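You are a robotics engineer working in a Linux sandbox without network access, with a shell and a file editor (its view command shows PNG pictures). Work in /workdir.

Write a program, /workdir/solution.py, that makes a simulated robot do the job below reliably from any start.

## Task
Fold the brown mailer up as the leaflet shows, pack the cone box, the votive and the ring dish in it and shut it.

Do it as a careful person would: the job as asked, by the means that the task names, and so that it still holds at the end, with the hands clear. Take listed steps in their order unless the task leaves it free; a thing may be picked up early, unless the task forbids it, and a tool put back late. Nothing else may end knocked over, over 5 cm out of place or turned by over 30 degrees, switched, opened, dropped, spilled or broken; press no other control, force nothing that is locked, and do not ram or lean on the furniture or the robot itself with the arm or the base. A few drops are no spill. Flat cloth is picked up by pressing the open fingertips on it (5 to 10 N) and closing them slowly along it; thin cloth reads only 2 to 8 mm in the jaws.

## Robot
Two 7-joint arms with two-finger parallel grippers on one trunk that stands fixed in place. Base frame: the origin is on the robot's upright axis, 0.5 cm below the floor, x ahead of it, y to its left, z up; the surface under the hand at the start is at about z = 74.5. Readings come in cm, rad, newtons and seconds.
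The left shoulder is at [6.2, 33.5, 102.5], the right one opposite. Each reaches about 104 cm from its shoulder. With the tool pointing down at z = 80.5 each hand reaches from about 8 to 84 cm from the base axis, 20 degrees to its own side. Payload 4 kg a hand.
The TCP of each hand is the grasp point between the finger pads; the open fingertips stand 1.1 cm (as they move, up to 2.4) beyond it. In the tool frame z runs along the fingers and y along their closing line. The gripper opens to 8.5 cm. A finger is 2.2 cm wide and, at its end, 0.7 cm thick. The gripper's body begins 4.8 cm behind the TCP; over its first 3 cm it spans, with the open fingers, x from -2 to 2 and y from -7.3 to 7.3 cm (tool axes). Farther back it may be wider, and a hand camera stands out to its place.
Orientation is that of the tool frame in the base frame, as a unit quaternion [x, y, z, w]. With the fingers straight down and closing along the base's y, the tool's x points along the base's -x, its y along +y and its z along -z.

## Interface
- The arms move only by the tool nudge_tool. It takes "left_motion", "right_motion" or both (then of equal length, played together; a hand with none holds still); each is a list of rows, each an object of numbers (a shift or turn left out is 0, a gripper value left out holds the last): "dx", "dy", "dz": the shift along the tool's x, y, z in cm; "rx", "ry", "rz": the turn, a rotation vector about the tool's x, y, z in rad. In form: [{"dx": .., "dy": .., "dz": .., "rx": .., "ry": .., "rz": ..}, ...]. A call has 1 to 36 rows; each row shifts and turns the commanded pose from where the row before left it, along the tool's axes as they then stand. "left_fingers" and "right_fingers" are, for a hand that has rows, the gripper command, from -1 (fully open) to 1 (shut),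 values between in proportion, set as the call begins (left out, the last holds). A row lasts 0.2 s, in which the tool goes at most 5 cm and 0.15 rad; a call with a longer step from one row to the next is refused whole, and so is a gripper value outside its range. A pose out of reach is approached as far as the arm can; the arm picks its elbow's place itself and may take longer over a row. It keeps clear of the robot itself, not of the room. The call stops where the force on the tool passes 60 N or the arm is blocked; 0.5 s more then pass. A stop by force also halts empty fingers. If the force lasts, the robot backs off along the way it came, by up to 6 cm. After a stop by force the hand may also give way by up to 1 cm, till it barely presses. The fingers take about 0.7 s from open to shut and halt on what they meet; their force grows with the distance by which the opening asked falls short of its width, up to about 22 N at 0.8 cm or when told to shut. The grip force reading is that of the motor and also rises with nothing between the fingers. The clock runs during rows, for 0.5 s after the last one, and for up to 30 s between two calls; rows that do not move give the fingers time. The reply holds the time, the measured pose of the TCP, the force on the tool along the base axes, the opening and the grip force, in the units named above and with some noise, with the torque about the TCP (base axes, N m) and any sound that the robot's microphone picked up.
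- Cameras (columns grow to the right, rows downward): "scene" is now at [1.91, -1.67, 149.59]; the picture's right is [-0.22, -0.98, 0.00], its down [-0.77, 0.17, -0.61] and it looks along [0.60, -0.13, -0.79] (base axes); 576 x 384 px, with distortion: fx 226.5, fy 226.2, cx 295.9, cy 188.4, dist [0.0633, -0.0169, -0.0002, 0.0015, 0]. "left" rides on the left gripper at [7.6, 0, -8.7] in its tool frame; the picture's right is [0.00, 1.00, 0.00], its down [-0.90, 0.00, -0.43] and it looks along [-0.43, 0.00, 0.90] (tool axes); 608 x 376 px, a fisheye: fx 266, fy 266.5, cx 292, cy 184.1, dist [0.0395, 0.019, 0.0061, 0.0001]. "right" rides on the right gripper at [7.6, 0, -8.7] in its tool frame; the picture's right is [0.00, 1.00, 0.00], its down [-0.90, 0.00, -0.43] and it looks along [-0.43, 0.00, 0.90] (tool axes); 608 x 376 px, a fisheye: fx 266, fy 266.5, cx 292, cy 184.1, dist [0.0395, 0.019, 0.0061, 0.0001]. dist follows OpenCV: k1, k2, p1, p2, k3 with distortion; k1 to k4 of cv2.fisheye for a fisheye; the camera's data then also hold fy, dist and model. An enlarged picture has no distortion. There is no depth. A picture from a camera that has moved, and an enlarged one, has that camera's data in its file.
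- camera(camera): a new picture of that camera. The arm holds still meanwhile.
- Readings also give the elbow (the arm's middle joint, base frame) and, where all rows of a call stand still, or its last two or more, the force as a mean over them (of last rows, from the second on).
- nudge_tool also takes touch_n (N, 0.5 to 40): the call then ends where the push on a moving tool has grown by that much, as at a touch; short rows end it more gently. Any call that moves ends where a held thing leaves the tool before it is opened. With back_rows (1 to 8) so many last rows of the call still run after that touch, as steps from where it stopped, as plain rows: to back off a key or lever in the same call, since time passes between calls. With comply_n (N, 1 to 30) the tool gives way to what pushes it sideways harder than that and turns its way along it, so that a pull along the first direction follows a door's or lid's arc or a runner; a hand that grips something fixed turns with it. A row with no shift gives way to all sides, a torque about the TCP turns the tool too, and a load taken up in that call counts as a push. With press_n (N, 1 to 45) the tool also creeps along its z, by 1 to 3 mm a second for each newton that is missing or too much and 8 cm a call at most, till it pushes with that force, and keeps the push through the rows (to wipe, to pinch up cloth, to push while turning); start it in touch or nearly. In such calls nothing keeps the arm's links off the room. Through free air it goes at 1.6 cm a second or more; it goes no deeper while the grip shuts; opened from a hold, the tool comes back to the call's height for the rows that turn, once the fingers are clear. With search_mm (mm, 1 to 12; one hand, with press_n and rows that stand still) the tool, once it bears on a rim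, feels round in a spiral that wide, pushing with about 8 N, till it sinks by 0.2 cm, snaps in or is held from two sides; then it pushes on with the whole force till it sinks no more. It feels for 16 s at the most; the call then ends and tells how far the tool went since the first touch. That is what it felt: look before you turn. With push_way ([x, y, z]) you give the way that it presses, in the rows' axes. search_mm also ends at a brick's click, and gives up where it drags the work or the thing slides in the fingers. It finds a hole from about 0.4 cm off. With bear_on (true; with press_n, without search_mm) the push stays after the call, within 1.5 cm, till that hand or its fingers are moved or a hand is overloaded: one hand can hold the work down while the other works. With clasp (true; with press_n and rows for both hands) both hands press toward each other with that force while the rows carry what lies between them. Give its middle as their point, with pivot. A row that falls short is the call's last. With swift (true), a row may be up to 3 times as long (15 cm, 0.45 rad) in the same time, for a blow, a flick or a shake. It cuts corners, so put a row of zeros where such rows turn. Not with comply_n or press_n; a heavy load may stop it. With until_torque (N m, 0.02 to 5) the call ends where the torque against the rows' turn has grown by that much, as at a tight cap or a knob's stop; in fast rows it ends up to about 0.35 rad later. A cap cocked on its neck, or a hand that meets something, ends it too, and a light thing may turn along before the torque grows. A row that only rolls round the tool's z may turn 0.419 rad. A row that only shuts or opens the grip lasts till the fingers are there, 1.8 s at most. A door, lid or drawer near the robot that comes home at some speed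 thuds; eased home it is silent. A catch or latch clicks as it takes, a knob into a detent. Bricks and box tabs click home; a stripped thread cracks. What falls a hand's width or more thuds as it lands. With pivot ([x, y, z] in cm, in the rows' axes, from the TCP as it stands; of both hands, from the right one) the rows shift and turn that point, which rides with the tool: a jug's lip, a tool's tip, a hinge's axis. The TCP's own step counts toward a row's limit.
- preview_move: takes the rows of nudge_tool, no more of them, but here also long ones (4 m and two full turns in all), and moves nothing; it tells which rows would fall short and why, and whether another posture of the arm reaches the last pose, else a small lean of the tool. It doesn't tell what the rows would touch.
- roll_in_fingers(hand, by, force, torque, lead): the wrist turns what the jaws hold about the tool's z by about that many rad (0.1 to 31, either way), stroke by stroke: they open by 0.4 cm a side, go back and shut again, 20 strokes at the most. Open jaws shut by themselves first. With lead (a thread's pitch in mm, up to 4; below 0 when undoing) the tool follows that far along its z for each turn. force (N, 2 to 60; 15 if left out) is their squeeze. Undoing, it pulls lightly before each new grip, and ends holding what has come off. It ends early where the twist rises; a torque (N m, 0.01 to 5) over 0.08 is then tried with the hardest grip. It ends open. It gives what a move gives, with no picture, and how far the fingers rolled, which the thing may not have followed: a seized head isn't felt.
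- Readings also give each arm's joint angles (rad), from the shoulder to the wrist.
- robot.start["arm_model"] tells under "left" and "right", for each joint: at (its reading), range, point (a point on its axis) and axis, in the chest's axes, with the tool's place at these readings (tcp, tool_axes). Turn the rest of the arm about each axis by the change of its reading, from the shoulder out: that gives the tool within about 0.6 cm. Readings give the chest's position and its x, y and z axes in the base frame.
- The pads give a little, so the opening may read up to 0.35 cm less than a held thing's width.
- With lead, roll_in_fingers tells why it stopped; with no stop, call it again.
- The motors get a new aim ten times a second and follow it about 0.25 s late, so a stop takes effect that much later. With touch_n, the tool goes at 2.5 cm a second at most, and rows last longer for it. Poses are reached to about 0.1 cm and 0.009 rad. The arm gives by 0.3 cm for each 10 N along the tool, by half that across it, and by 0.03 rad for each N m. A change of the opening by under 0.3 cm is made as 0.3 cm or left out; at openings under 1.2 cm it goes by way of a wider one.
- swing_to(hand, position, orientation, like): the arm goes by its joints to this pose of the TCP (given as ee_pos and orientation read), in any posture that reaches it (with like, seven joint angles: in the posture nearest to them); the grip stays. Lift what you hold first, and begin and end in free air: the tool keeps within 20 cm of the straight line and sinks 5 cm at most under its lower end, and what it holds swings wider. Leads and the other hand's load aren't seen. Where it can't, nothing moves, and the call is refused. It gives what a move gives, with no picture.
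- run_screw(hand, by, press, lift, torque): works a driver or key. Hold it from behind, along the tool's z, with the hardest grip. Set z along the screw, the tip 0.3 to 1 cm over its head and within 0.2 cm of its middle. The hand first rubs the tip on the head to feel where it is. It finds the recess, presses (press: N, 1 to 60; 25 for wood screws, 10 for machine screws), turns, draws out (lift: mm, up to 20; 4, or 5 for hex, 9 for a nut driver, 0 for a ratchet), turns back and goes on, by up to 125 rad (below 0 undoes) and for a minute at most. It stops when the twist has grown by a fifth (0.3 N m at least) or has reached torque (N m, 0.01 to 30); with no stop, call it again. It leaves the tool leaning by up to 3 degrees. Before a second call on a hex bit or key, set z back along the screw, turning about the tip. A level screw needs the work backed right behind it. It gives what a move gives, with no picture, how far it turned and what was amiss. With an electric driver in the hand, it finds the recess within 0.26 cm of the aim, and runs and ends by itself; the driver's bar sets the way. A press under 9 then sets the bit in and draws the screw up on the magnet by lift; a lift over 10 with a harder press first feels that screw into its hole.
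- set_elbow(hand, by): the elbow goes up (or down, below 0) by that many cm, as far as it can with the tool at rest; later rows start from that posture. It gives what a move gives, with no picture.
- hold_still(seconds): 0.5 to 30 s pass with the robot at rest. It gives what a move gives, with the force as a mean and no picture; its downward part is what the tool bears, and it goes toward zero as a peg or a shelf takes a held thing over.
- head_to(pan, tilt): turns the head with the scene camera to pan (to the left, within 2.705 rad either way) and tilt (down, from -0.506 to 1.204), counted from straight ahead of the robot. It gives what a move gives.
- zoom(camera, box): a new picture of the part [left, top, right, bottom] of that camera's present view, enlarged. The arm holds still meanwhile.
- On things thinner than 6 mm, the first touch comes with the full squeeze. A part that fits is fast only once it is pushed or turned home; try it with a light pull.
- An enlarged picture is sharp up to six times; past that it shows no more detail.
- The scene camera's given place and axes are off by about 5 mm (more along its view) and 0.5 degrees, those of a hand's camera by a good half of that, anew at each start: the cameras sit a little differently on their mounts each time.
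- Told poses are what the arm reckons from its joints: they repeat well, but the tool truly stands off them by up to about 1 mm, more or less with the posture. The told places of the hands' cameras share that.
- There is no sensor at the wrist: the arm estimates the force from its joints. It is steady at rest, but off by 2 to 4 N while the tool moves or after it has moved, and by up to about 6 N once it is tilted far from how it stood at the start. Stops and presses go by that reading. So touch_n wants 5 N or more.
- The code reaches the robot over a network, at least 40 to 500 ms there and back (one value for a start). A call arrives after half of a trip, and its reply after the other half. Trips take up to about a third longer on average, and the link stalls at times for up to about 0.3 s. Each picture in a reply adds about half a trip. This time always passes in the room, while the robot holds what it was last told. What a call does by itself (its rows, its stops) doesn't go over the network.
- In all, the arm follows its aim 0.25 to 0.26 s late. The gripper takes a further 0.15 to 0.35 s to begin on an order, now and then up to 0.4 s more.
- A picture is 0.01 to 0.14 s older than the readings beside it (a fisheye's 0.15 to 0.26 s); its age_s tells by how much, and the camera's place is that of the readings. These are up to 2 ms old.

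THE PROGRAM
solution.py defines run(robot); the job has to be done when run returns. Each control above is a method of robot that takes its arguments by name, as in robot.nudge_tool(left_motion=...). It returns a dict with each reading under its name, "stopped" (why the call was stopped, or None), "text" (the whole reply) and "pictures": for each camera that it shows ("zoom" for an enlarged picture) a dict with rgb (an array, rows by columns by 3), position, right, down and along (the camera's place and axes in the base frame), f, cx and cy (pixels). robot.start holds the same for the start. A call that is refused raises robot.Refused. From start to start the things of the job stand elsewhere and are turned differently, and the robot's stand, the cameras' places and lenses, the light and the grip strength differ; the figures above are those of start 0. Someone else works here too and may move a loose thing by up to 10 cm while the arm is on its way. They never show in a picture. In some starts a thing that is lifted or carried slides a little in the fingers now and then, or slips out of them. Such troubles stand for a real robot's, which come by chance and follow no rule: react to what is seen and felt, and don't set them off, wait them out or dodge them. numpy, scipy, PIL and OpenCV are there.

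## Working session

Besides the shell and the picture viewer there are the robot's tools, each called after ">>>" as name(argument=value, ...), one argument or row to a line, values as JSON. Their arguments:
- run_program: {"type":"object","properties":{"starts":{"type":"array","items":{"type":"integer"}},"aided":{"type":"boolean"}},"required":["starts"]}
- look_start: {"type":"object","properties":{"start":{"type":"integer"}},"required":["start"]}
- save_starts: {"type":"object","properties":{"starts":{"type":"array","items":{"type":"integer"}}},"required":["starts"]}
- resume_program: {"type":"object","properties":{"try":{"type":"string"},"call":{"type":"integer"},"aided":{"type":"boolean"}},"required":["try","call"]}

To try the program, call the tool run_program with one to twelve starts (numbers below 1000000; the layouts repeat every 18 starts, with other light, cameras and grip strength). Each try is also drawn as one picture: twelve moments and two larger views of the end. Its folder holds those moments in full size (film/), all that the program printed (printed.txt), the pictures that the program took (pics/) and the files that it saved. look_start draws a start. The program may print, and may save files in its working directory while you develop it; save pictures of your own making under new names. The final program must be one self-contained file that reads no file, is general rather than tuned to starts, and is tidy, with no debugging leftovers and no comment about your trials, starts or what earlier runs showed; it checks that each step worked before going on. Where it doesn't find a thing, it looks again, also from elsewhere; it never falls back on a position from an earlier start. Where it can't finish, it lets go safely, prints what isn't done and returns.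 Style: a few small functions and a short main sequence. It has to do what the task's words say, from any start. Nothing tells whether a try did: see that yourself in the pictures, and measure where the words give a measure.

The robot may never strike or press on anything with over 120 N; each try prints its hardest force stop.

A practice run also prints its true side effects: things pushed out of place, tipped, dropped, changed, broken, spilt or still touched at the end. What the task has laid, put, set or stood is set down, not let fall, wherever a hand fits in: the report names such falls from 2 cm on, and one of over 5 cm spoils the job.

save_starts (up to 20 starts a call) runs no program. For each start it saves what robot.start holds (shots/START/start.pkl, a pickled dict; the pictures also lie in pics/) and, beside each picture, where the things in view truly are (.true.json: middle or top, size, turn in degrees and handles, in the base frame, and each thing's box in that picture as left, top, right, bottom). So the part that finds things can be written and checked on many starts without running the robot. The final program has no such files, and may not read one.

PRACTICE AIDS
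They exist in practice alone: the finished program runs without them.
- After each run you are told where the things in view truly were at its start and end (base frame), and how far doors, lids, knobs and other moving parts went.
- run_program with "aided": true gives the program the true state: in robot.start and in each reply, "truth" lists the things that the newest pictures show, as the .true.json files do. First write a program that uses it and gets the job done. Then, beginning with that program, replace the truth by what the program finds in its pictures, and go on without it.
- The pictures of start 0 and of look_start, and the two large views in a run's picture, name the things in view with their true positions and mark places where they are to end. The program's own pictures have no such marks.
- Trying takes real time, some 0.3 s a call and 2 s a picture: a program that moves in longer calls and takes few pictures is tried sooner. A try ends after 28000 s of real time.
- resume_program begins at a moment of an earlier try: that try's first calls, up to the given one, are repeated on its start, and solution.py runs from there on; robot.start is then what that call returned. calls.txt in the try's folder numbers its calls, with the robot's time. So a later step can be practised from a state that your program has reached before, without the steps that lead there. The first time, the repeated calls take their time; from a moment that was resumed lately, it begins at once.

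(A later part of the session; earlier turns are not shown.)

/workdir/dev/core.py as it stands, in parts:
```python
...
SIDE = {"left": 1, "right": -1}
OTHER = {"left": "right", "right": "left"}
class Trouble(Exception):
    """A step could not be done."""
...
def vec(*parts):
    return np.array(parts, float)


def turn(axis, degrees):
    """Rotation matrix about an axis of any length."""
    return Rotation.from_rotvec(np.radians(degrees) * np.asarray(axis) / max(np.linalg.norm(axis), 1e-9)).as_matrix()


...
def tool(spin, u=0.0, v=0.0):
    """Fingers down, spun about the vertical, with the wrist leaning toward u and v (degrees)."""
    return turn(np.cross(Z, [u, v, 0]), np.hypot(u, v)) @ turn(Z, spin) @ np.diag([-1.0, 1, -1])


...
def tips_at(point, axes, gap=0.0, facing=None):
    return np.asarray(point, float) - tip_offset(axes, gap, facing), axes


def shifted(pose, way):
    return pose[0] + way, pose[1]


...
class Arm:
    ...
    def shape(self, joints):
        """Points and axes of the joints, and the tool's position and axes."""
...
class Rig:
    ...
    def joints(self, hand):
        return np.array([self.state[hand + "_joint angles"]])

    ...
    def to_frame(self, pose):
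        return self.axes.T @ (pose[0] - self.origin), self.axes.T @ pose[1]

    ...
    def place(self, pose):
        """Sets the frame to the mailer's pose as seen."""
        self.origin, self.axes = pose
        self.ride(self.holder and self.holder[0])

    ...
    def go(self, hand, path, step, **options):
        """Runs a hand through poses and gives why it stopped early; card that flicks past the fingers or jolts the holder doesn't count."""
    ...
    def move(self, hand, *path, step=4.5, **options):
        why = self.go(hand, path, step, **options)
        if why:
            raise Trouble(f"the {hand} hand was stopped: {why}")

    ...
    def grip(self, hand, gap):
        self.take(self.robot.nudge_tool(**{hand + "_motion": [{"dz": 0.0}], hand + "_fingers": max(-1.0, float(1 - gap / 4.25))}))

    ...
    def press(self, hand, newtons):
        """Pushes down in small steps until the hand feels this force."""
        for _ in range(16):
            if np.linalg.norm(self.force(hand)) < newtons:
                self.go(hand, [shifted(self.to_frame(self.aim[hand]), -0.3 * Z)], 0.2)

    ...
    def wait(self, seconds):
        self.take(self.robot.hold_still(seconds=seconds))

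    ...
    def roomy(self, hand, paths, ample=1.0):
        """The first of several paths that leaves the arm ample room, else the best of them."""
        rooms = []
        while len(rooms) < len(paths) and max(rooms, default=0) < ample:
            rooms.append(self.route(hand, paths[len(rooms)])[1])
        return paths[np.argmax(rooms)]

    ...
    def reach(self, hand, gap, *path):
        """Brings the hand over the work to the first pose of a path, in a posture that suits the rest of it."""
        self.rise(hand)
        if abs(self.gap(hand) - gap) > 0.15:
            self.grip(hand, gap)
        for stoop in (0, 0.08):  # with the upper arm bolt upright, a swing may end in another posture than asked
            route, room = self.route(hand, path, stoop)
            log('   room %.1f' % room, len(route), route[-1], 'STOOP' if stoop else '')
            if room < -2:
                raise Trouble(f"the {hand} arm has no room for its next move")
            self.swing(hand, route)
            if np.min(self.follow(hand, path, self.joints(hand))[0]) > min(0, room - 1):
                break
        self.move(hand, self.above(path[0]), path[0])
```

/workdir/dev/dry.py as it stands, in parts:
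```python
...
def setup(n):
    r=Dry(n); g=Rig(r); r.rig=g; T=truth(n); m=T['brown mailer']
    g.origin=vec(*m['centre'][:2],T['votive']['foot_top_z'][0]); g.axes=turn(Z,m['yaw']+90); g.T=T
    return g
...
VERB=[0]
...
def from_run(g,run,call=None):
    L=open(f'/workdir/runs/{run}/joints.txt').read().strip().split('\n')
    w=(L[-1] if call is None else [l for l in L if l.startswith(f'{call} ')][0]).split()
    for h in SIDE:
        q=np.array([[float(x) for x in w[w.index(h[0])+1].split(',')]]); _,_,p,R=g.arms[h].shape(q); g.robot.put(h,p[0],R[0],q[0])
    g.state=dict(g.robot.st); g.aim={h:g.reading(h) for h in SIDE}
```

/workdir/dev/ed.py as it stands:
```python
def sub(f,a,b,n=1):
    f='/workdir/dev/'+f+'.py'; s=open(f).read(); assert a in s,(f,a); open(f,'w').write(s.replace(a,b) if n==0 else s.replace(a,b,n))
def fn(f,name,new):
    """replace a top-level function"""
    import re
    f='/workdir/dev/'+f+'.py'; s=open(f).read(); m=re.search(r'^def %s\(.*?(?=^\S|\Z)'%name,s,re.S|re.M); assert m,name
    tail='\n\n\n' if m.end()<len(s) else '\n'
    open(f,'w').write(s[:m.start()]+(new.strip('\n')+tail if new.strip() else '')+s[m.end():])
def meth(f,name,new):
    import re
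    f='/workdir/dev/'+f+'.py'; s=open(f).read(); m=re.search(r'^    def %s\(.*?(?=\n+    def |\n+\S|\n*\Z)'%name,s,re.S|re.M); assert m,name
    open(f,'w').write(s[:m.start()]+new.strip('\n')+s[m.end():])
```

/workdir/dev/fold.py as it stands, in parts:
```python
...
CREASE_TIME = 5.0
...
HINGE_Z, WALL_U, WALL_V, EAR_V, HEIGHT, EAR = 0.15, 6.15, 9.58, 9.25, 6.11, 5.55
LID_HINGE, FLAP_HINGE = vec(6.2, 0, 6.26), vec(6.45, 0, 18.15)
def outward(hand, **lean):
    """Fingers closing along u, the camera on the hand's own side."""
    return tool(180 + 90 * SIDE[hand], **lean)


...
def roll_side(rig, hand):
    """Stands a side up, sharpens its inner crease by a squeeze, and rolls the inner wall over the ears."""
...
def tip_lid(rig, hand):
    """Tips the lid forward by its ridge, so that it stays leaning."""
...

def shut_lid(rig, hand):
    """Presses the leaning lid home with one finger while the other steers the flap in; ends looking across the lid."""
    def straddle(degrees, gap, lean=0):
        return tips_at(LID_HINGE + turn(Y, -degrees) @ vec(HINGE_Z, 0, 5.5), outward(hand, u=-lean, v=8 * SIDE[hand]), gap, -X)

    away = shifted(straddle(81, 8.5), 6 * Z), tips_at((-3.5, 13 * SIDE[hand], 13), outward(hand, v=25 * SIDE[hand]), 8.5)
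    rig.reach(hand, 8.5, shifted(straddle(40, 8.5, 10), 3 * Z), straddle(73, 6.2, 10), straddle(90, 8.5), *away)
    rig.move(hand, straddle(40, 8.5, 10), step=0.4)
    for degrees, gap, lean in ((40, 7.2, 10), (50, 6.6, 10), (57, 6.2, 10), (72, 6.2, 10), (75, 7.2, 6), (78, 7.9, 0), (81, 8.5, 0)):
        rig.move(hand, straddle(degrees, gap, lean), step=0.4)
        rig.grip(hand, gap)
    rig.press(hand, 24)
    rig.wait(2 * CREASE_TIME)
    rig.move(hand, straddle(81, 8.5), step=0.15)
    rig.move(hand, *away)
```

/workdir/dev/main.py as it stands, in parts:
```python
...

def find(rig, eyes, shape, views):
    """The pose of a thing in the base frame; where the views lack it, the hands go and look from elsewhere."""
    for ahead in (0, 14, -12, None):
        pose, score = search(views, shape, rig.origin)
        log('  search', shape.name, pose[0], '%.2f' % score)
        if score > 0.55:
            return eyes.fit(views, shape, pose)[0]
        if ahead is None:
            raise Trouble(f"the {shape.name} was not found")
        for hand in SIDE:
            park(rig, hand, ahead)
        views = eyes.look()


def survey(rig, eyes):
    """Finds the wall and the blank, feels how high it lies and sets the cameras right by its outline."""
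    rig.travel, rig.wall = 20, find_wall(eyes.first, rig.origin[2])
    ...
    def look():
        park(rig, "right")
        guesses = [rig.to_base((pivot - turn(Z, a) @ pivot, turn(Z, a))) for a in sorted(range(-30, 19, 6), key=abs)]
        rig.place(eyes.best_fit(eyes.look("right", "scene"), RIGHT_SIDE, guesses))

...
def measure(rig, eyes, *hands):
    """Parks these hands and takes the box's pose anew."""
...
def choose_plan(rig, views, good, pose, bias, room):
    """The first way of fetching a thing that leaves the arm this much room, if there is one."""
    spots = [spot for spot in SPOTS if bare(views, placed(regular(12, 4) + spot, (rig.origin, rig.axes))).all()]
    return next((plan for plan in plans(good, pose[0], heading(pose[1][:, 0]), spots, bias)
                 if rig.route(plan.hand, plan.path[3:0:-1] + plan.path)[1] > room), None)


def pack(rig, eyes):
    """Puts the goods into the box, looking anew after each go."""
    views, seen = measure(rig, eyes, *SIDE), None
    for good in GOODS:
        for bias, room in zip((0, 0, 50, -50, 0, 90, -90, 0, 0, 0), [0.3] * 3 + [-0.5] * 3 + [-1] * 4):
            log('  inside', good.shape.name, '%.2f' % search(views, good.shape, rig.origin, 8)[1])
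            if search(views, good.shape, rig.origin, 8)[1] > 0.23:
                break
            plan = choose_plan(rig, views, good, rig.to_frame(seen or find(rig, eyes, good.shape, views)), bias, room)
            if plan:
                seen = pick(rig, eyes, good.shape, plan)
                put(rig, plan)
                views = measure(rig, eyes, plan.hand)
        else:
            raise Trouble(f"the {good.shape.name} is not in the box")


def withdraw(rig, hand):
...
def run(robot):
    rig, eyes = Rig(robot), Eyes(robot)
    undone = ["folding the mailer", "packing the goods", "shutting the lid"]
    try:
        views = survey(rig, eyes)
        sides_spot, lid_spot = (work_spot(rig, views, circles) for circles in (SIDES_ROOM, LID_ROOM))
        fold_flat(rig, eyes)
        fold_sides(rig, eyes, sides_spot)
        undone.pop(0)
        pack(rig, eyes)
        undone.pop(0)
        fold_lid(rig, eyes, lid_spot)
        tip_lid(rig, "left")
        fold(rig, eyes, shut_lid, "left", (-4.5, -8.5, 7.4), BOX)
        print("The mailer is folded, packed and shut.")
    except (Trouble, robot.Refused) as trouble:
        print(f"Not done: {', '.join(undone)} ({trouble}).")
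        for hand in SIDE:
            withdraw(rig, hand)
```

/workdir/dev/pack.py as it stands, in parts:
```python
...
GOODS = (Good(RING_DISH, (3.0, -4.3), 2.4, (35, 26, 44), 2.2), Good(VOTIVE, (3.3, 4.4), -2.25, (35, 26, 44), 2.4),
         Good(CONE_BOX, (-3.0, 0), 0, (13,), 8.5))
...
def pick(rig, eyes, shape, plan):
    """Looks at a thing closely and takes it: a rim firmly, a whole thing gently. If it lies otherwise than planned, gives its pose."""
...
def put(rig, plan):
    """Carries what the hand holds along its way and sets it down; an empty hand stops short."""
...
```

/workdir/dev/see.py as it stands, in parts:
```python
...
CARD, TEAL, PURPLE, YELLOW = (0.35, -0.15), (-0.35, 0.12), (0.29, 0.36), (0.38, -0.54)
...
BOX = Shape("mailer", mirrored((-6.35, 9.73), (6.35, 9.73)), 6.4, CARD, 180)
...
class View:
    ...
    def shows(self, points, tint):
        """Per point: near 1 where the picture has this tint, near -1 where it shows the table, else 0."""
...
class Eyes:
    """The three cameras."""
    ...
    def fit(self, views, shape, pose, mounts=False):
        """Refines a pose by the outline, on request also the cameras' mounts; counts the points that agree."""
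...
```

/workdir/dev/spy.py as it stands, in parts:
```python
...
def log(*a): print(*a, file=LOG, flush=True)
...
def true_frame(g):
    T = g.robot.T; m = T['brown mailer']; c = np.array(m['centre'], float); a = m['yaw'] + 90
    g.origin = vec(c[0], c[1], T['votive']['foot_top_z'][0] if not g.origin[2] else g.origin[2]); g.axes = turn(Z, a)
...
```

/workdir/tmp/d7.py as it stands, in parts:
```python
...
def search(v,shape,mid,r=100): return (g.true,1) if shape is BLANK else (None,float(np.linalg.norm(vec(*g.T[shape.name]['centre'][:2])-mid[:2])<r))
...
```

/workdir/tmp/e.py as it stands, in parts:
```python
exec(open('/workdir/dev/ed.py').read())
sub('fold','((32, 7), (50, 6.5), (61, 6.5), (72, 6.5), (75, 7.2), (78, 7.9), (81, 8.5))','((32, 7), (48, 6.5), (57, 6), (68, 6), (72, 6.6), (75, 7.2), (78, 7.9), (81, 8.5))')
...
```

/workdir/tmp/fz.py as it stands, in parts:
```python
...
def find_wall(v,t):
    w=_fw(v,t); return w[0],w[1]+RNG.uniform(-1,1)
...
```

```bash
cd /workdir && grep -A14 "search cone box \[ 55" runs/087_start110/log.txt | cut -c1-150; grep -A22 "search cone box \[ 55" runs/087_start110/log.txt | tail -8| cut -c1-150; ls runs/087_start110/pics/*.png | tail -17 | xargs -n1 basename | tr '\n' ' '; grep -B3 "inside ring dish 0.26" runs/087_start117/log.txt | cut -c1-100;  grep -A28 "search votive \[67.1" runs/087_start117/log.txt | cut -c1-140; cat dev/m.py
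```

```text
  search cone box [ 55.4  -45.8   73.81] 0.68
401 pick G r[0.0,-22.3,30.2]w8.51/0 F[-2,0,0]
   room 2.3 1 [ 0.1   0.42 -0.19  1.39  0.25  1.38 -1.83] 
402 pick S r[-3.0,-21.8,28.3]w8.51/0 F[-0,1,-1]
403 pick  r[-3.0,-22.0,10.5]w8.51/0 F[-1,1,-0]
404 pick  r[-1.3,-40.3,10.5]w8.51/0 F[-2,1,-0]
  close look [ -1.04 -40.68   0.  ] 32.337140463940244 52 planned [ -1.15 -40.4    0.  ] 32.868474310902116
406 pick  r[-1.2,-40.6,4.4]w8.51/0 F[-1,0,0] cone=3.5,-44.0,1.1t0
407 pick T r[-1.2,-40.6,2.0]w8.51/0 F[-1,1,1]
408 pick G r[-1.2,-40.7,1.6]w7.33/0 F[-1,1,1]
409 pick G r[-1.2,-40.7,1.5]w7.04/0 F[-1,1,1]
410 pick G r[-1.2,-40.7,1.4]w6.72/0 F[-1,1,1]
411 pick G r[-1.2,-40.7,1.3]w6.32/0 F[-1,1,1]
412 pick G r[-1.2,-40.8,1.2]w6.05/0 F[-1,1,1]
413 pick G r[-1.2,-40.8,1.2]w5.73/0 F[-1,1,1]
414 pick G r[-1.2,-40.8,1.1]w5.44/0 F[-1,1,1]
415 pick G r[-1.1,-40.8,1.0]w5.04/0 F[-1,1,1]
416 pick G r[-1.1,-40.8,1.0]w4.72/0 F[-1,1,1]
417 pick G r[-1.1,-40.8,0.9]w4.45/0 F[-1,1,1]
418 pick G r[-1.1,-40.8,0.9]w4.13/0 F[-1,1,1]
419 pick G r[-1.1,-40.8,0.8]w3.84/0 F[-1,1,1]
420 pick G r[-1.1,-40.8,0.8]w3.44/0 F[-1,1,1]
421 pick G r[-1.1,-40.8,0.8]w3.12/0 F[-1,1,1]
426_left.png 443_left.png 444_right.png 445_scene.png 450_right.png 473_left.png 474_right.png 475_scene.png 480_left.png 481_right.png 482_scene.png 489_left.png 490_right.png 491_scene.png 499_left.png 500_right.png 501_scene.png 353 park S r[0.0,-22.0,29.0]w0.00/29 F[0,-1,-4]
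354 park  r[0.0,-22.0,29.1]w0.00/29 F[-0,-1,-5]
  box [-0.37  0.29  0.  ] -0.3491985900243327 150
  inside ring dish 0.26
  search votive [67.1   8.2  74.38] 0.92
358 pick G l[0.2,21.7,29.0]w2.40/0 F[0,-2,-1] M=0.0,0.0,0.2y0t0
   room 7.1 1 [ 0.32  0.25 -0.18  1.62  0.19  1.08 -0.63] 
359 pick S l[-2.5,22.0,27.0]w2.40/0 F[2,0,-0]
360 pick  l[-2.3,22.0,9.6]w2.40/0 F[0,1,-1]
361 pick  l[12.9,13.3,9.6]w2.40/0 F[0,3,-3]
  close look [14.86 13.38  0.  ] -81.67517144905088 17 planned [15.   13.54  0.  ] -81.67517144905088
363 pick  l[12.8,13.1,3.6]w2.40/0 F[2,1,-2]
364 pick T l[12.8,13.1,1.3]w2.40/0 F[1,2,0]
365 pick G l[12.9,13.1,1.3]w1.28/38 F[1,2,1]
366 put  l[8.6,20.9,9.6]w0.00/30 F[-0,2,-2] voti=12.8,21.5,1.2t0
   ! heard: thud | stopped in row 15 (left hand): the held thing left the tool; the commanded pose is now the measured one
367 put  l[-2.5,22.0,9.7]w0.00/30 F[1,1,1]
368 park  l[-2.5,21.9,27.0]w0.00/31 F[0,-1,-2]
   room 16.7 1 [ 0.09  0.39 -0.2   1.36 -0.12  1.33  1.26] 
369 park S l[0.0,22.0,29.0]w0.00/30 F[2,2,1]
370 park  l[0.0,22.0,29.0]w0.00/30 F[0,-1,-1]
  box [-0.    0.01  0.  ] -0.10632004513478896 149
  inside votive 0.00
  search votive [64.85 15.85 74.38] 0.97
374 pick G l[0.0,22.0,29.0]w2.40/0 F[0,-1,-1]
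   room 11.1 3 [-0.38  0.6  -1.39  1.6   0.8   1.35 -1.16] 
375 pick S l[-1.1,22.2,28.3]w2.40/0 F[-0,0,0]
376 pick S l[-2.0,22.2,27.6]w2.40/0 F[-0,0,-2]
377 pick S l[-2.5,22.0,27.0]w2.40/0 F[0,1,0]
378 pick  l[-2.6,22.0,9.6]w2.40/0 F[1,1,-2]
379 pick  l[11.7,19.6,9.6]w2.40/0 F[-2,3,-2]
  close look [12.9  21.29  0.  ] -30.568851403917275 16 planned [12.94 21.52  0.  ] -30.568851403917275
381 pick  l[11.7,19.2,3.4]w2.40/0 F[-2,1,-1]
#!/usr/bin/env python3
"""montage: m.py run_start pattern,pattern [cols] [scale] [crop l,t,r,b]"""
import sys,glob,os
from PIL import Image,ImageDraw
a=sys.argv[1:]+['']*4
r,s=a[0].split('_'); d=f'/workdir/runs/{int(r):03d}_start{s}'
fs=[f for p in a[1].split(',') for f in sorted(glob.glob(d+('/film/' if p[0]=='f' else '/pics/')+p.lstrip('f')+'*.png'))]
cols=int(a[2] or min(2,len(fs))); sc=float(a[3] or 1); ims=[]
for f in fs:
    im=Image.open(f).convert('RGB')
    if a[4]: im=im.crop(eval(a[4]))
    im=im.resize((int(im.width*sc),int(im.height*sc)),Image.LANCZOS); ImageDraw.Draw(im).text((3,3),os.path.basename(f)[:-4],fill=(255,255,0)); ims.append(im)
w,h=max(i.width for i in ims),max(i.height for i in ims)
W=Image.new('RGB',(w*cols,h*((len(fs)+cols-1)//cols)))
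for k,im in enumerate(ims): W.paste(im,(w*(k%cols),h*(k//cols)))
W.save('/workdir/tmp/a.png'); print(d,len(fs))
```

```bash
cd /workdir && python3 dev/m.py 87_110 474,475,490,491 2 1
```

```text
/workdir/runs/087_start110 4
```

View /workdir/tmp/a.png

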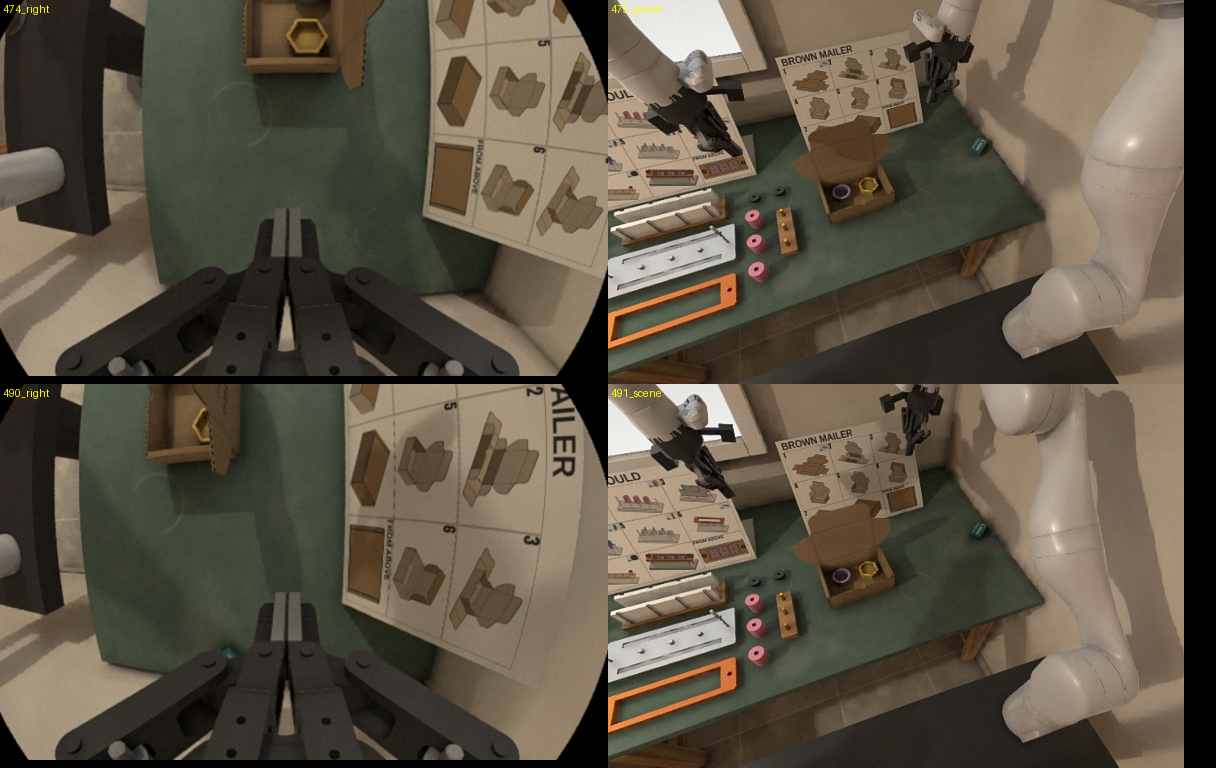

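```bash
cd /workdir && for f in runs/08[2-7]*/log.txt; do echo -n "$(echo $f | cut -c6-18 | sed 's/_start/_/; s/\/.*//'): "; grep -E "  inside" $f | awk '{printf "%s%s ", substr($2,1,1), substr($NF,3)}'; echo -n "| "; done | fold -w 4000; echo; grep -h "  search" runs/08[2-7]*/log.txt | awk '{print $2, $NF}' | sort | awk '{a[$1]=a[$1]" "substr($2,3)} END{for(k in a) print k, substr(a[k],1,45)}'; ls runs/087_start107/pics | tail -8; cat runs/087_start107/pics/$(ls runs/087_start107/pics | tail -2 | head -1) | head -c 700; cat dev/cv.py | head -30
```

```text
082_37: | 082_38: r00 | 082_42: | 082_46: | 082_48: r02 r51 v00 v00 v48 c00 c50 | 082_50: r00 | 082_58: | 082_59: r03 r50 v00 v00 v00 v47 c00 c44 | 082_63: r00 r50 v00 v46 c00 c49 | 082_67: | 082_69: r00 r00 r51 v00 v46 c00 c45 | 082_71: | 083_37: r12 r47 v00 v48 c00 c47 | 083_38: | 083_42: | 083_43: r09 r50 v00 v46 c00 c00 c49 | 083_44: | 083_46: | 083_47: r10 r50 v00 v46 c00 c52 | 083_50: r01 | 083_52: r05 r50 v00 v00 v46 c00 c47 | 083_58: r01 r50 v00 v48 c00 c00 c49 | 083_67: r05 r50 v00 v45 c00 c46 | 083_71: r01 r48 v00 v45 c00 c44 | 084_46: | 085_38: r00 r50 v00 v45 c00 c00 c47 | 085_42: r01 r01 r59 v00 v46 c00 c49 | 085_44: r01 r50 v00 v47 c00 c00 c51 | 085_46: | 085_50: r01 r01 r01 r49 v00 v48 c00 c00 c47 | 085_72: r01 r49 v00 v48 c00 c48 | 085_75: r18 r49 v00 v00 v00 v00 v44 c00 c43 | 085_78: r00 r52 v00 v46 c00 c48 | 085_80: r00 r50 v00 v48 c00 c43 | 085_82: r01 r51 v00 v48 c00 c43 | 086_101: r03 r49 v00 v46 c00 c50 | 086_107: | 086_46: r02 r52 v00 v47 c00 c51 | 086_48: | 086_72: r02 r50 v00 v44 c00 c48 | 086_80: r03 r49 v00 v48 c00 | 086_85: | 086_86: | 086_88: | 086_91: r07 r48 v00 v44 c00 c46 | 086_94: r01 r50 v00 v00 v48 c00 c00 c45 | 086_97: r01 r50 v00 v48 c00 c00 c43 | 087_107: r00 r47 v00 v48 c00 c41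 | 087_110: r17 r50 v00 v46 c00 c00 | 087_114: r06 r50 v00 v46 c00 c49 | 087_117: r26 v00 v00 v46 c00 c48 | 087_121: r03 r51 v00 v48 c00 c49 | 087_123: r03 r51 v00 v00 v46 c00 c44 | 087_48: r03 r51 v00 v00 v48 c00 c49 | 087_72: r01 r50 v00 v46 c00 c48 | 087_80: | 087_85: r01 r01 r50 v00 v48 c00 c51 | 087_86: r03 r05 r50 v00 v46 c00 c00 c43 | 087_88: r01 r51 v00 v47 c00 c45 | 
flat  63 65 65 65 66 66 67 67 68 68 69 69 69 69 69
ring  80 87 90 90 90 91 91 91 92 92 93 93 93 94 94
votive  62 68 92 92 93 93 93 93 94 94 94 94 94 94 94
cone  34 37 50 51 52 52 53 55 63 65 68 69 72 73 73
571_scene.json
571_scene.png
613_left.json
613_left.png
614_right.json
614_right.png
615_scene.json
615_scene.png
{"position": [1.56, -1.83, 149.23], "right": [-0.2481, -0.9687, 0.0], "down": [-0.7955, 0.2037, -0.5706], "along": [0.5528, -0.1416, -0.8212], "f": 225.6, "cx": 295.9, "cy": 188.4, "fy": 225.3, "dist": [0.0633, -0.0169, -0.0002, 0.0015, 0], "model": "radial", "age_s": 0.046}import numpy as np, cv2, json
def load(f):
    c=json.load(open(f[:-4]+'.json')); c['rgb']=cv2.imread(f)[:,:,::-1].copy(); return c
def project(c,P):
    d=np.asarray(P,float)-c['position']; z=d@np.array(c['along']); x=d@np.array(c['right'])/z; y=d@np.array(c['down'])/z
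    k=c.get('dist')
    if c.get('model')=='fisheye':
        r=np.hypot(x,y)+1e-9; t=np.arctan(r); s=t*(1+k[0]*t**2+k[1]*t**4+k[2]*t**6+k[3]*t**8)/r; x,y=x*s,y*s
    elif k is not None and len(k):
        r2=x*x+y*y; s=1+k[0]*r2+k[1]*r2**2+k[4]*r2**3
        x,y=x*s+2*k[2]*x*y+k[3]*(r2+2*x*x), y*s+k[2]*(r2+2*y*y)+2*k[3]*x*y
    return np.stack([c['cx']+c['f']*x,c['cy']+c.get('fy',c['f'])*y],-1)
def rectify(c,O,yaw,z,ur,vr,ppc):
    u=np.arange(ur[1],ur[0],-1/ppc); v=np.arange(vr[1],vr[0],-1/ppc); V,U=np.meshgrid(v,u); a=np.radians(yaw)
    P=np.stack([O[0]+U*np.cos(a)-V*np.sin(a),O[1]+U*np.sin(a)+V*np.cos(a),0*U+z],-1)
    m=project(c,P).astype(np.float32); return cv2.remap(c['rgb'],m[...,0],m[...,1],cv2.INTER_CUBIC)
```

```bash
cd /workdir && grep -E "slide|room" runs/087_start80/log.txt | tail -22 | cut -c1-110; cat > tmp/q.py <<'EOF'
exec(open('/workdir/dev/dry.py').read())
g=setup(8); e=Eyes(g.robot); g.wall=find_wall(e.first,g.origin[2]); print(g.wall)
from_run(g,'087_start80',282); g.origin[:2]=47.1,-9.8; g.axes=turn(Z,-8); g.travel=27; VERB[0]=1
print(g.joints('right'))
try: roll_side(g,'left')
except Trouble as x: print(x)
EOF
python3 tmp/q.py | sed "s/np.float64//g; s/'//g" | cut -c1-190 | awk 'NR<7 || NR%2'
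```

```text
   room 6.5 1 [ 0.43  0.44 -0.2   1.93  0.12  0.78 -1.98] 
   room 14.8 1 [ 0.2   0.41 -0.23  1.94 -0.17  0.79  1.56] 
   room 3.5 4 [-0.04  0.07 -0.21  2.39 -0.16  0.63  1.25] 
   room 8.7 1 [ 0.51  0.61 -0.23  1.77 -0.45  0.65 -1.63] 
   room 2.6 1 [ 0.01  0.35 -0.29  2.11  0.15  0.71 -2.25] 
   room 7.6 1 [ 0.72  0.44 -0.21  1.99 -0.23  0.58 -2.01] 
   room 4.1 1 [ 0.03  0.55 -0.26  1.79 -0.    1.04  2.59] 
   room 2.0 1 [ 0.87  0.3  -0.07  1.57  0.19  1.13  2.29] 
   room 5.1 2 [-0.49 -0.26 -0.18  2.07 -0.26  1.34  1.65] 
  slide by [12.78  3.49  0.  ] 11.72221751658854
191 slide  l[13.3,12.7,0.6]w0.28/19 F[1,0,0] bw=88 fw=79 lbe=101 low=41 l=-1 row=0 M=12.5,4.0,0.2y9t0
192 slide P l[2.4,8.8,0.5]w0.28/19 F[-8,5,30] bw=89 M=0.0,0.5,0.2y-3t0
   room 3.7 1 [-0.32  0.21 -0.21  1.62 -0.17  1.32  1.64] 
  slide by [ 0.16 -0.29  0.  ] 2.9365593968110137
  slide by [ 0.16 -0.29  0.  ] 2.9365593968110137
   room 1.7 2 [-0.67 -0.03 -1.13  1.92  0.06  1.12  2.52] 
   room 0.2 1 [ 1.35  0.15  0.92  1.79  3.01 -1.26  2.6 ] 
   room 1.1 2 [ 0.67  0.19  0.74  1.73  3.01 -1.27 -1.62] 
   room -1.8 3 [ 1.09  1.05  2.32  1.99  2.15 -1.79 -2.1 ] 
   room 3.2 2 [ 1.29  1.17  2.31  1.86  2.07 -1.89 -2.45] 
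   room -2.2 2 [-0.15  0.4  -0.99  1.63  0.55  1.11 -0.83] 
Trouble: the left arm has no room for its next move run/fold_sides/lock_side/roll_side/reach
(array([0., 1., 0.]), (-49.5))
[[ 1.33  1.54  1.77  2.26  1.54 -1.53 -2.35]]
```

```bash
cd /workdir && cat > tmp/p.py <<'EOF'
exec(open('/workdir/dev/ed.py').read())
fn('fold','shut_lid','''
def shut_lid(rig, hand):
    """Presses the leaning lid home with one finger while the other steers the flap in; ends looking across the lid."""
    def straddle(degrees, gap, lean=0):
        return tips_at(LID_HINGE + turn(Y, -degrees) @ vec(HINGE_Z, 0, 5.5), outward(hand, u=lean, v=8 * SIDE[hand]), gap, -X)

    way = [straddle(a, 6.2, max(53 - a, -10)) for a in range(33, 73, 3)]
    away = shifted(straddle(81, 8.5), 6 * Z), tips_at((-3.5, 13 * SIDE[hand], 13), outward(hand, v=25 * SIDE[hand]), 8.5)
    rig.reach(hand, 8, shifted(way[0], -6 * way[0][1][:, 2]), *way[::4], straddle(90, 8.5), *away)
    rig.move(hand, way[0], step=0.5)
    rig.grip(hand, 6.2)
    rig.move(hand, *way, step=0.4)
    for degrees, gap, lean in ((75, 7.2, -6), (78, 7.9, 0), (81, 8.5, 0)):
        rig.move(hand, straddle(degrees, gap, lean), step=0.4)
        rig.grip(hand, gap)
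    rig.press(hand, 24)
    rig.wait(2 * CREASE_TIME)
    rig.move(hand, straddle(81, 8.5), step=0.15)
    rig.move(hand, *away)
''')
fn('fold','park','''
def park(rig, hand, ahead=0, wide=0):
    """Takes a hand aside, from where its camera sees the mailer and that side of the table, or tilted to look farther out."""
    side = SIDE[hand]
    places = [[tips_at((ahead + u, v * side, rig.travel + 2), tool(180 - 90 * side, u, (v - 10 - wide) * side))]
              for v in (22, 17) for u in (0, -8, 8, -16)]
    rig.reach(hand, 0, *rig.roomy(hand, places, 3))
''')
sub('core','if room < -2:','if room < -3:')
fn('main','find','''
def find(rig, eyes, shape, views):
    """The pose of a thing in the base frame; where the views lack it, the hands go and look from elsewhere."""
    lookouts = [(-12, 25), (14, 0), (12, 25), (0, 25)]
    while True:
        pose, score = search(views, shape, rig.origin)
        log('  search', shape.name, pose[0], '%.2f' % score)
        if score > 0.43 + 0.03 * len(lookouts):
            return eyes.fit(views, shape, pose)[0]
        if not lookouts:
            raise Trouble(f"the {shape.name} was not found")
        lookout = lookouts.pop()
        for hand in SIDE:
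            park(rig, hand, *lookout)
        views = eyes.look()
''')
fn('main','fold','''
def fold(rig, eyes, step, hand, spots, shape=None):
    """Does a fold until no card shows at spots where the panel was before; with a shape, the mailer is measured anew."""
    points = vec(1, SIDE[hand], 1) * np.reshape(spots, (-1, 1, 3)) + np.outer(np.linspace(-0.6, 0.6, 5), Y)
    for _ in range(4):
        step(rig, hand)
        views = eyes.look(hand, OTHER[hand], "scene") if shape else eyes.look(hand)
        if shape:
            rig.place(eyes.fit(views, shape, (rig.origin, rig.axes))[0])
        card = views[0].shows(rig.origin + points @ rig.axes.T, CARD).mean(1).max()
        log('  check %s %.2f' % (step.__name__, card))
        if card < 0.95:
            return
    raise Trouble(f"{step.__name__} did not work on the {hand}")
''')
fn('main','pack','''
def pack(rig, eyes):
    """Puts the goods into the box, looking anew after each go."""
    views, seen = measure(rig, eyes, *SIDE), None
    for good in GOODS:
        for bias, room in zip((0, 0, 50, -50, 0, 90, -90, 0, 0, 0), [0.3] * 3 + [-0.5] * 3 + [-1] * 4):
            plan = choose_plan(rig, views, good, rig.to_frame(seen or find(rig, eyes, good.shape, views)), bias, room)
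            if plan:
                seen = pick(rig, eyes, good.shape, plan)
                put(rig, plan)
                views = measure(rig, eyes, plan.hand)
                log('  inside', good.shape.name, '%.2f' % search(views, good.shape, rig.origin, 8)[1])
                if search(views, good.shape, rig.origin, 8)[1] > 0.33:
                    break
        else:
            raise Trouble(f"the {good.shape.name} is not in the box")
''')
sub('main','''        tip_lid(rig, "left")
        fold(rig, eyes, shut_lid, "left", (-4.5, -8.5, 7.4), BOX)
''','''        nearer = "left" if rig.origin[1] > -8 else "right"
        tip_lid(rig, nearer)
        fold(rig, eyes, shut_lid, nearer, [(u, -8.5, 7.5) for u in (-4.5, 0, 4)], BOX)
''')
EOF
python3 tmp/p.py; cat > dev/t13.py <<'EOF'

def trial(g):
    g.wait(0.5); true_frame(g); g.origin[2] = g.robot.T['brown mailer']['centre'][2] - 0.15; g.travel = 21.5
    g.origin += g.axes @ OFF
    shut_lid(g, 'left')
OFF = vec(-0.4, 0, 0)
EOF
dev/b t13 526; grep -E '^52[4-7]' runs/087_start72/calls.txt | cut -c1-100
```

```text
524 1308.4 s nudge_tool
525 1314.1 s hold_still
526 1316.0 s nudge_tool
527 1317.4 s nudge_tool
```

>>> resume_program(
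  try="087_start72",
  call=526,
  aided=true,
)

```text
start 72: the program ran to its end; ended at 1374 s after 28 calls; force stops 0; side effects: none; picture: runs/088_start72/film.png
truly, at the start (base frame, cm): brown mailer middle [46.7, -16.1, 73.6], turned -86.0 degrees; cone box middle [60.7, -36.4, 74.4], turned -120.0 degrees; brown mailer inside top [47.1, -16.1, 73.7], turned -86.0 degrees; votive middle [53.0, 10.9, 74.5], turned -176.0 degrees; ring dish middle [70.8, -34.3, 74.3], turned 152.0 degrees; brown mailer left front ear middle [36.7, -4.8, 73.6], turned to -0.0 degrees (shut 90.0, open 0.0); brown mailer left inner wall middle [45.2, 3.2, 73.6], turned to 0.0 degrees (shut 90.0, open 0.0); brown mailer left wall top middle [45.5, -0.1, 73.6], turned to 0.0 degrees (shut 90.0, open 0.0); brown mailer left outer wall middle [45.7, -3.5, 73.6], turned to 0.0 degrees (shut 90.0, open 0.0); drain pin middle [42.8, 18.7, 76.2], turned -89.0 degrees; drain pin middle [47.6, 18.8, 76.2], turned -89.0 degrees; brown mailer left back ear middle [54.8, -3.5, 73.6], turned to 0.0 degrees (shut 90.0, open 0.0); brown mailer front wall middle [37.5, -16.8, 73.6], turned to 0.0 degrees (shut 90.0, open 0.0); pin block middle [47.6, 18.8, 74.5], turned -89.0 degrees; drain pin middle [52.4, 18.9, 76.2], turned -89.0 degrees; planter core middle [37.4, 26.1, 75.6], turned 91.0 degrees
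truly, at the end (base frame, cm): brown mailer middle [53.7, -6.0, 73.6], turned -85.0 degrees; cone box middle [50.4, -6.3, 74.7], turned -85.0 degrees; brown mailer inside top [54.1, -5.9, 73.7], turned -85.0 degrees; votive middle [55.8, -1.8, 74.8], turned -171.0 degrees; ring dish middle [56.5, -10.2, 74.6], turned 125.0 degrees; brown mailer left lid wing middle [52.7, 2.4, 81.3], turned to 91.8 degrees (shut 90.0, open 0.0); brown mailer left wall top middle [52.9, 3.3, 79.7], turned to 92.8 degrees (shut 90.0, open 0.0); brown mailer left front ear middle [49.6, 3.0, 76.4], turned to 89.6 degrees (shut 90.0, open 0.0); brown mailer left outer wall middle [52.9, 3.6, 76.6], turned to 89.6 degrees (shut 90.0, open 0.0); brown mailer left inner wall middle [52.9, 2.9, 76.6], turned to 86.6 degrees (shut 90.0, open 0.0); brown mailer left back ear middle [56.3, 3.5, 76.4], turned to 89.6 degrees (shut 90.0, open 0.0); brown mailer tuck flap middle [47.6, -6.5, 85.0], turned to 67.9 degrees (shut 90.0, open 0.0); brown mailer lid middle [54.7, -5.9, 83.1], turned to 54.3 degrees (shut 90.0, open 0.0); drain pin middle [47.6, 18.8, 76.2], turned -89.0 degrees; drain pin middle [52.4, 18.9, 76.2], turned -89.0 degrees; drain pin middle [42.8, 18.7, 76.2], turned -89.0 degrees
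truly, parts that move: brown mailer left front ear turns from 90 (shut) to 0 (open) degrees: -0 at the start, -4.6 to 151.3 on the way, 89.6 at the end; brown mailer left inner wall turns from 90 (shut) to 0 (open) degrees: 0 at the start, 0 to 108.8 on the way, 86.6 at the end; brown mailer left wall top turns from 90 (shut) to 0 (open) degrees: 0 at the start, 0 to 96.3 on the way, 92.8 at the end; brown mailer left outer wall turns from 90 (shut) to 0 (open) degrees: 0 at the start, 0 to 90.5 on the way, 89.6 at the end; brown mailer left back ear turns from 90 (shut) to 0 (open) degrees: 0 at the start, 0 to 156.9 on the way, 89.6 at the end; brown mailer front wall turns from 90 (shut) to 0 (open) degrees: 0 at the start, 0 to 136.9 on the way, 91 at the end; brown mailer right inner wall turns from 90 (shut) to 0 (open) degrees: 0 at the start, 0 to 119 on the way, 91.6 at the end; brown mailer right wall top turns from 90 (shut) to 0 (open) degrees: 0 at the start, 0 to 93 on the way, 87.7 at the end
```

```bash
cd /workdir && dev/l | cut -c1-130 | sed -E 's/ (ring|voti|cone)=[^ ]*//g'
```

```text
/workdir/runs/088_start72
527 trial W l[-3.7,0.0,12.0]w8.52/0 F[0,-0,1] r[0.3,-22.3,22.3]w0.00/22 F[2,-1,2] fw=90 lfe=90 liw=86 llw=92 lwt=93 l=38 rfe=90 ri
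528 shut_lid  l[-3.3,0.0,22.8]w8.48/0 F[0,1,1] l=33 M=0.5,0.0,0.2y1t0
529 shut_lid G l[-3.3,-0.1,22.6]w8.01/0 F[0,1,1]
   room 3.6 2 [ 0.46  1.1  -0.2   0.35 -0.15  1.9  -2.25] 
530 shut_lid S l[-0.3,0.5,22.5]w8.01/0 F[-1,-1,0] bw=91 low=90
531 shut_lid S l[2.6,1.0,22.4]w8.01/0 F[-2,-1,1] lbe=90
532 shut_lid  l[2.6,1.0,18.2]w8.01/0 F[-1,-0,0]
533 shut_lid  l[0.6,0.2,12.7]w8.01/1 F[-2,0,1] l=36 tf=90
534 shut_lid G l[0.4,0.1,12.2]w6.24/0 F[-3,-1,2] l=40 tf=99 M=1.2,-0.2,0.2y0t0
535 shut_lid  l[-1.7,0.0,8.5]w6.39/4 F[1,3,14] l=62 tf=101 M=1.0,-0.2,0.2y0t0
536 shut_lid  l[-1.8,0.0,8.7]w6.32/1 F[-0,0,5] fw=89 liw=87 tf=99
   ! stopped in row 2 (left hand): the held thing left the tool; the commanded pose is now the measured one
537 shut_lid  l[-1.7,0.0,8.7]w6.65/9 F[2,1,20] l=63 tf=98
538 shut_lid G l[-1.9,0.0,9.1]w7.33/0 F[-1,-2,1] l=58 tf=93
539 shut_lid  l[-2.8,0.0,7.5]w7.33/2 F[-1,0,2] fw=90 l=79 tf=80 M=0.8,-0.2,0.2y0t0
540 shut_lid G l[-3.0,0.0,7.6]w7.96/1 F[-2,0,2] l=78 tf=79
541 shut_lid  l[-3.2,0.0,7.2]w8.04/3 F[1,0,5] l=81 tf=75
542 shut_lid G l[-3.2,0.0,7.5]w8.57/0 F[-3,0,3] l=78
543 press  l[-3.2,0.0,7.1]w8.52/0 F[0,-0,5] l=82 tf=74
544 press  l[-3.2,0.0,7.0]w8.57/1 F[0,1,8] l=83 tf=71
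545 press  l[-3.0,0.0,6.8]w8.60/1 F[2,1,9] l=84 tf=67
546 press  l[-3.0,0.0,6.7]w8.64/2 F[2,0,11] fw=91 l=85 tf=66
547 press  l[-2.8,0.0,6.5]w8.69/2 F[3,2,13] l=85.3 tf=64 M=0.8,-0.2,0.2y1t0
548 press  l[-2.8,-0.1,6.4]w8.64/1 F[3,2,16] l=85.6 tf=61
549 press  l[-2.7,0.0,6.4]w8.64/1 F[3,3,19] l=85.9 tf=59
550 press  l[-2.5,-0.1,6.3]w8.60/0 F[4,4,22] l=86.0 tf=57
551 press  l[-2.3,-0.1,6.2]w8.57/0 F[5,5,25] l=86.2 tf=55
552 shut_lid W l[-2.4,-0.1,6.1]w8.57/0 F[5,4,24] r[0.7,-22.3,23.3]w0.00/22 F[2,-3,2] l=86.7 tf=47
553 shut_lid  l[-3.4,0.0,7.2]w8.52/0 F[0,1,4] l=82 tf=68
554 shut_lid  l[-3.4,13.0,13.0]w8.52/0 F[-2,1,1] l=54
```

```bash
cd /workdir && cat > tmp/p.py <<'EOF'
exec(open('/workdir/dev/ed.py').read())
fn('fold','shut_lid','''
def shut_lid(rig, hand):
    """Presses the leaning lid home with one finger while the other steers the flap in; ends looking across the lid."""
    def straddle(degrees, gap, lean=0):
        return tips_at(LID_HINGE + turn(Y, -degrees) @ vec(HINGE_Z, 0, 5.5), outward(hand, u=lean, v=8 * SIDE[hand]), gap, -X)

    onto = tips_at((0.5, 0, 18.5), outward(hand), 8), straddle(24, 8, 20), straddle(35, 8, 20), straddle(47, 8, 9)
    stages = (49, 6.8, 7), (53, 5.8, -5), (62, 5.8, -14), (70, 5.8, -14), (71, 7, -13), (77, 7.9, -4), (81, 8.5, 0)
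    away = shifted(straddle(81, 8.5), 6 * Z), tips_at((-3.5, 13 * SIDE[hand], 13), outward(hand, v=25 * SIDE[hand]), 8.5)
    rig.reach(hand, 8, *onto, straddle(*stages[3]), straddle(90, 8.5), *away)
    rig.move(hand, *onto, step=0.5)
    for degrees, gap, lean in stages:
        rig.move(hand, straddle(degrees, gap, lean), step=0.3)
        rig.grip(hand, gap)
    rig.press(hand, 24)
    rig.wait(2 * CREASE_TIME)
    rig.move(hand, straddle(81, 8.5), step=0.15)
    rig.move(hand, *away)
''')
EOF
python3 tmp/p.py; dev/b t13 526
```

```text
(no output)
```

>>> resume_program(
  try="087_start72",
  call=526,
  aided=true,
)

```text
start 72: the program ran to its end; ended at 1378 s after 35 calls; force stops 0; side effects: none; picture: runs/089_start72/film.png
truly, at the start (base frame, cm): brown mailer middle [46.7, -16.1, 73.6], turned -86.0 degrees; cone box middle [60.7, -36.4, 74.4], turned -120.0 degrees; brown mailer inside top [47.1, -16.1, 73.7], turned -86.0 degrees; votive middle [53.0, 10.9, 74.5], turned -176.0 degrees; ring dish middle [70.8, -34.3, 74.3], turned 152.0 degrees; brown mailer left front ear middle [36.7, -4.8, 73.6], turned to -0.0 degrees (shut 90.0, open 0.0); brown mailer left inner wall middle [45.2, 3.2, 73.6], turned to 0.0 degrees (shut 90.0, open 0.0); brown mailer left wall top middle [45.5, -0.1, 73.6], turned to 0.0 degrees (shut 90.0, open 0.0); brown mailer left outer wall middle [45.7, -3.5, 73.6], turned to 0.0 degrees (shut 90.0, open 0.0); drain pin middle [42.8, 18.7, 76.2], turned -89.0 degrees; drain pin middle [47.6, 18.8, 76.2], turned -89.0 degrees; brown mailer left back ear middle [54.8, -3.5, 73.6], turned to 0.0 degrees (shut 90.0, open 0.0); brown mailer front wall middle [37.5, -16.8, 73.6], turned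 to 0.0 degrees (shut 90.0, open 0.0); pin block middle [47.6, 18.8, 74.5], turned -89.0 degrees; drain pin middle [52.4, 18.9, 76.2], turned -89.0 degrees; planter core middle [37.4, 26.1, 75.6], turned 91.0 degrees
truly, at the end (base frame, cm): brown mailer middle [52.7, -6.0, 73.6], turned -85.0 degrees; brown mailer left wall top middle [51.9, 3.3, 79.7], turned to 92.7 degrees (shut 90.0, open 0.0); brown mailer left lid wing middle [52.0, 2.4, 77.2], turned to 91.7 degrees (shut 90.0, open 0.0); brown mailer left outer wall middle [51.9, 3.6, 76.6], turned to 89.6 degrees (shut 90.0, open 0.0); brown mailer left inner wall middle [52.0, 2.9, 76.6], turned to 86.6 degrees (shut 90.0, open 0.0); drain pin middle [47.6, 18.8, 76.2], turned -89.0 degrees; brown mailer lid middle [52.7, -6.0, 79.4], turned to 91.0 degrees (shut 90.0, open 0.0); drain pin middle [52.4, 18.9, 76.2], turned -89.0 degrees; drain pin middle [42.8, 18.7, 76.2], turned -89.0 degrees; pin block middle [47.6, 18.8, 74.5], turned -89.0 degrees; brown mailer front wall middle [46.5, -6.5, 76.6], turned to 89.1 degrees (shut 90.0, open 0.0); brown mailer tuck flap middle [46.8, -6.5, 76.5], turned to 88.6 degrees (shut 90.0, open 0.0); brown mailer back wall middle [58.8, -5.5, 76.6], turned to 91.3 degrees (shut 90.0, open 0.0); thumb nut middle [62.0, 19.6, 74.3], turned 91.0 degrees; planter core middle [45.4, 26.2, 75.6], turned 91.0 degrees; planter core middle [53.4, 26.4, 75.6], turned 91.0 degrees
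truly, parts that move: brown mailer left front ear turns from 90 (shut) to 0 (open) degrees: -0 at the start, -0 to -0 on the way, -0 at the end; brown mailer left inner wall turns from 90 (shut) to 0 (open) degrees: 0 at the start, 0 to 86.6 on the way, 86.6 at the end; brown mailer left wall top turns from 90 (shut) to 0 (open) degrees: 0 at the start, 0 to 92.8 on the way, 92.7 at the end; brown mailer left outer wall turns from 90 (shut) to 0 (open) degrees: 0 at the start, 0 to 89.6 on the way, 89.6 at the end; brown mailer left back ear turns from 90 (shut) to 0 (open) degrees: 0 at the start, 0 to 0 on the way, 0 at the end; brown mailer front wall turns from 90 (shut) to 0 (open) degrees: 0 at the start, 0 to 89.9 on the way, 89.1 at the end; brown mailer tuck flap turns from 90 (shut) to 0 (open) degrees: 84.3 at the start, 84.3 to 120.5 on the way, 88.6 at the end; brown mailer lid turns from 90 (shut) to 0 (open) degrees: 38.5 at the start, 32.8 to 91 on the way, 91 at the end
```

```bash
cd /workdir && dev/l | cut -c1-130 | sed -E 's/ (ring|voti|cone)=[^ ]*//g' | tail -n +5; sed -i 's/^OFF = .*/OFF = vec(0.5, 0.3, 0)/' dev/t13.py; dev/b t13 526
```

```text
   room 8.0 1 [ 0.6   0.81 -0.2   0.88  0.15  1.46 -2.4 ] 
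530 shut_lid S l[0.5,0.0,22.5]w8.01/0 F[0,-0,0]
531 shut_lid  l[0.5,-0.1,18.7]w8.01/0 F[-2,0,1]
532 shut_lid  l[-1.8,0.0,10.9]w8.04/1 F[-1,-1,4] l=45 tf=87 M=0.2,0.0,0.2y1t0
533 shut_lid  l[-1.2,0.0,10.9]w8.01/1 F[-0,-2,2] l=44 tf=94
534 shut_lid G l[-1.3,0.0,10.6]w6.89/2 F[0,0,3] l=45 tf=104 M=0.0,0.0,0.2y1t0
535 shut_lid  l[-1.0,0.0,9.9]w6.83/1 F[1,0,1] l=46 tf=110 M=0.5,0.0,0.2y0t0
536 shut_lid G l[-1.0,-0.1,9.6]w5.80/3 F[3,-0,4] liw=87 l=50 tf=120 M=0.2,0.0,0.2y1t0
537 shut_lid  l[-1.3,-0.1,8.8]w5.76/2 F[1,-0,5] l=56
   ! stopped in row 4 (left hand): the held thing left the tool; the commanded pose is now the measured one
538 shut_lid  l[-1.4,-0.1,8.4]w5.76/2 F[2,-2,4] l=60 M=0.2,0.0,0.2y0t0
539 shut_lid G l[-1.4,-0.1,8.4]w5.76/3 F[2,-2,5]
540 shut_lid  l[-1.7,-0.1,7.8]w5.80/3 F[-0,-2,7] l=66 tf=118
541 shut_lid G l[-1.7,-0.1,7.8]w5.80/3 F[-0,-2,7] l=67
542 shut_lid  l[-2.1,0.0,7.3]w5.80/4 F[1,-2,6] l=72 tf=116 M=0.0,0.0,0.2y1t0
543 shut_lid G l[-2.3,0.0,7.5]w7.04/1 F[0,1,4] l=69 tf=103
544 shut_lid  l[-3.0,-0.1,7.4]w7.07/2 F[2,0,6] l=76 tf=101 M=-0.2,0.0,0.2y1t0
545 shut_lid G l[-3.0,0.0,7.5]w7.96/1 F[2,-0,1] l=74 tf=102
546 shut_lid  l[-3.3,-0.1,7.4]w8.04/2 F[1,-1,3] l=78 tf=100 M=-0.2,-0.2,0.2y1t0
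547 shut_lid G l[-3.5,0.0,7.4]w8.52/0 F[-1,-0,2]
548 press  l[-3.4,0.0,7.2]w8.57/1 F[-1,1,6] l=79 tf=99
549 press  l[-3.4,0.0,6.9]w8.57/0 F[-1,0,5] l=83 tf=96
550 press  l[-3.3,0.0,6.7]w8.60/1 F[-0,-0,6] l=84 tf=95
551 press  l[-3.3,0.0,6.4]w8.60/1 F[-1,0,6] fw=89 l=87.7 tf=92
552 press  l[-3.3,0.0,6.1]w8.60/1 F[-1,1,6] l=91.0 tf=89
553 press  l[-3.2,0.0,6.1]w8.64/2 F[1,1,9]
554 press  l[-3.1,-0.1,6.0]w8.64/1 F[1,2,12]
555 press  l[-3.0,-0.1,5.9]w8.64/1 F[1,2,15]
556 press  l[-2.8,-0.1,5.8]w8.60/0 F[2,2,20]
557 press  l[-2.6,-0.1,5.8]w8.57/0 F[3,3,21]
558 press  l[-2.5,-0.1,5.7]w8.57/0 F[3,3,24]
559 shut_lid W l[-2.5,-0.1,5.7]w8.57/0 F[3,3,24] r[0.7,-22.3,23.4]w0.00/22 F[1,-1,-0]
560 shut_lid  l[-3.5,0.0,7.3]w8.52/0 F[-2,0,1]
561 shut_lid  l[-3.5,13.0,13.1]w8.52/0 F[-0,-1,-0]
```

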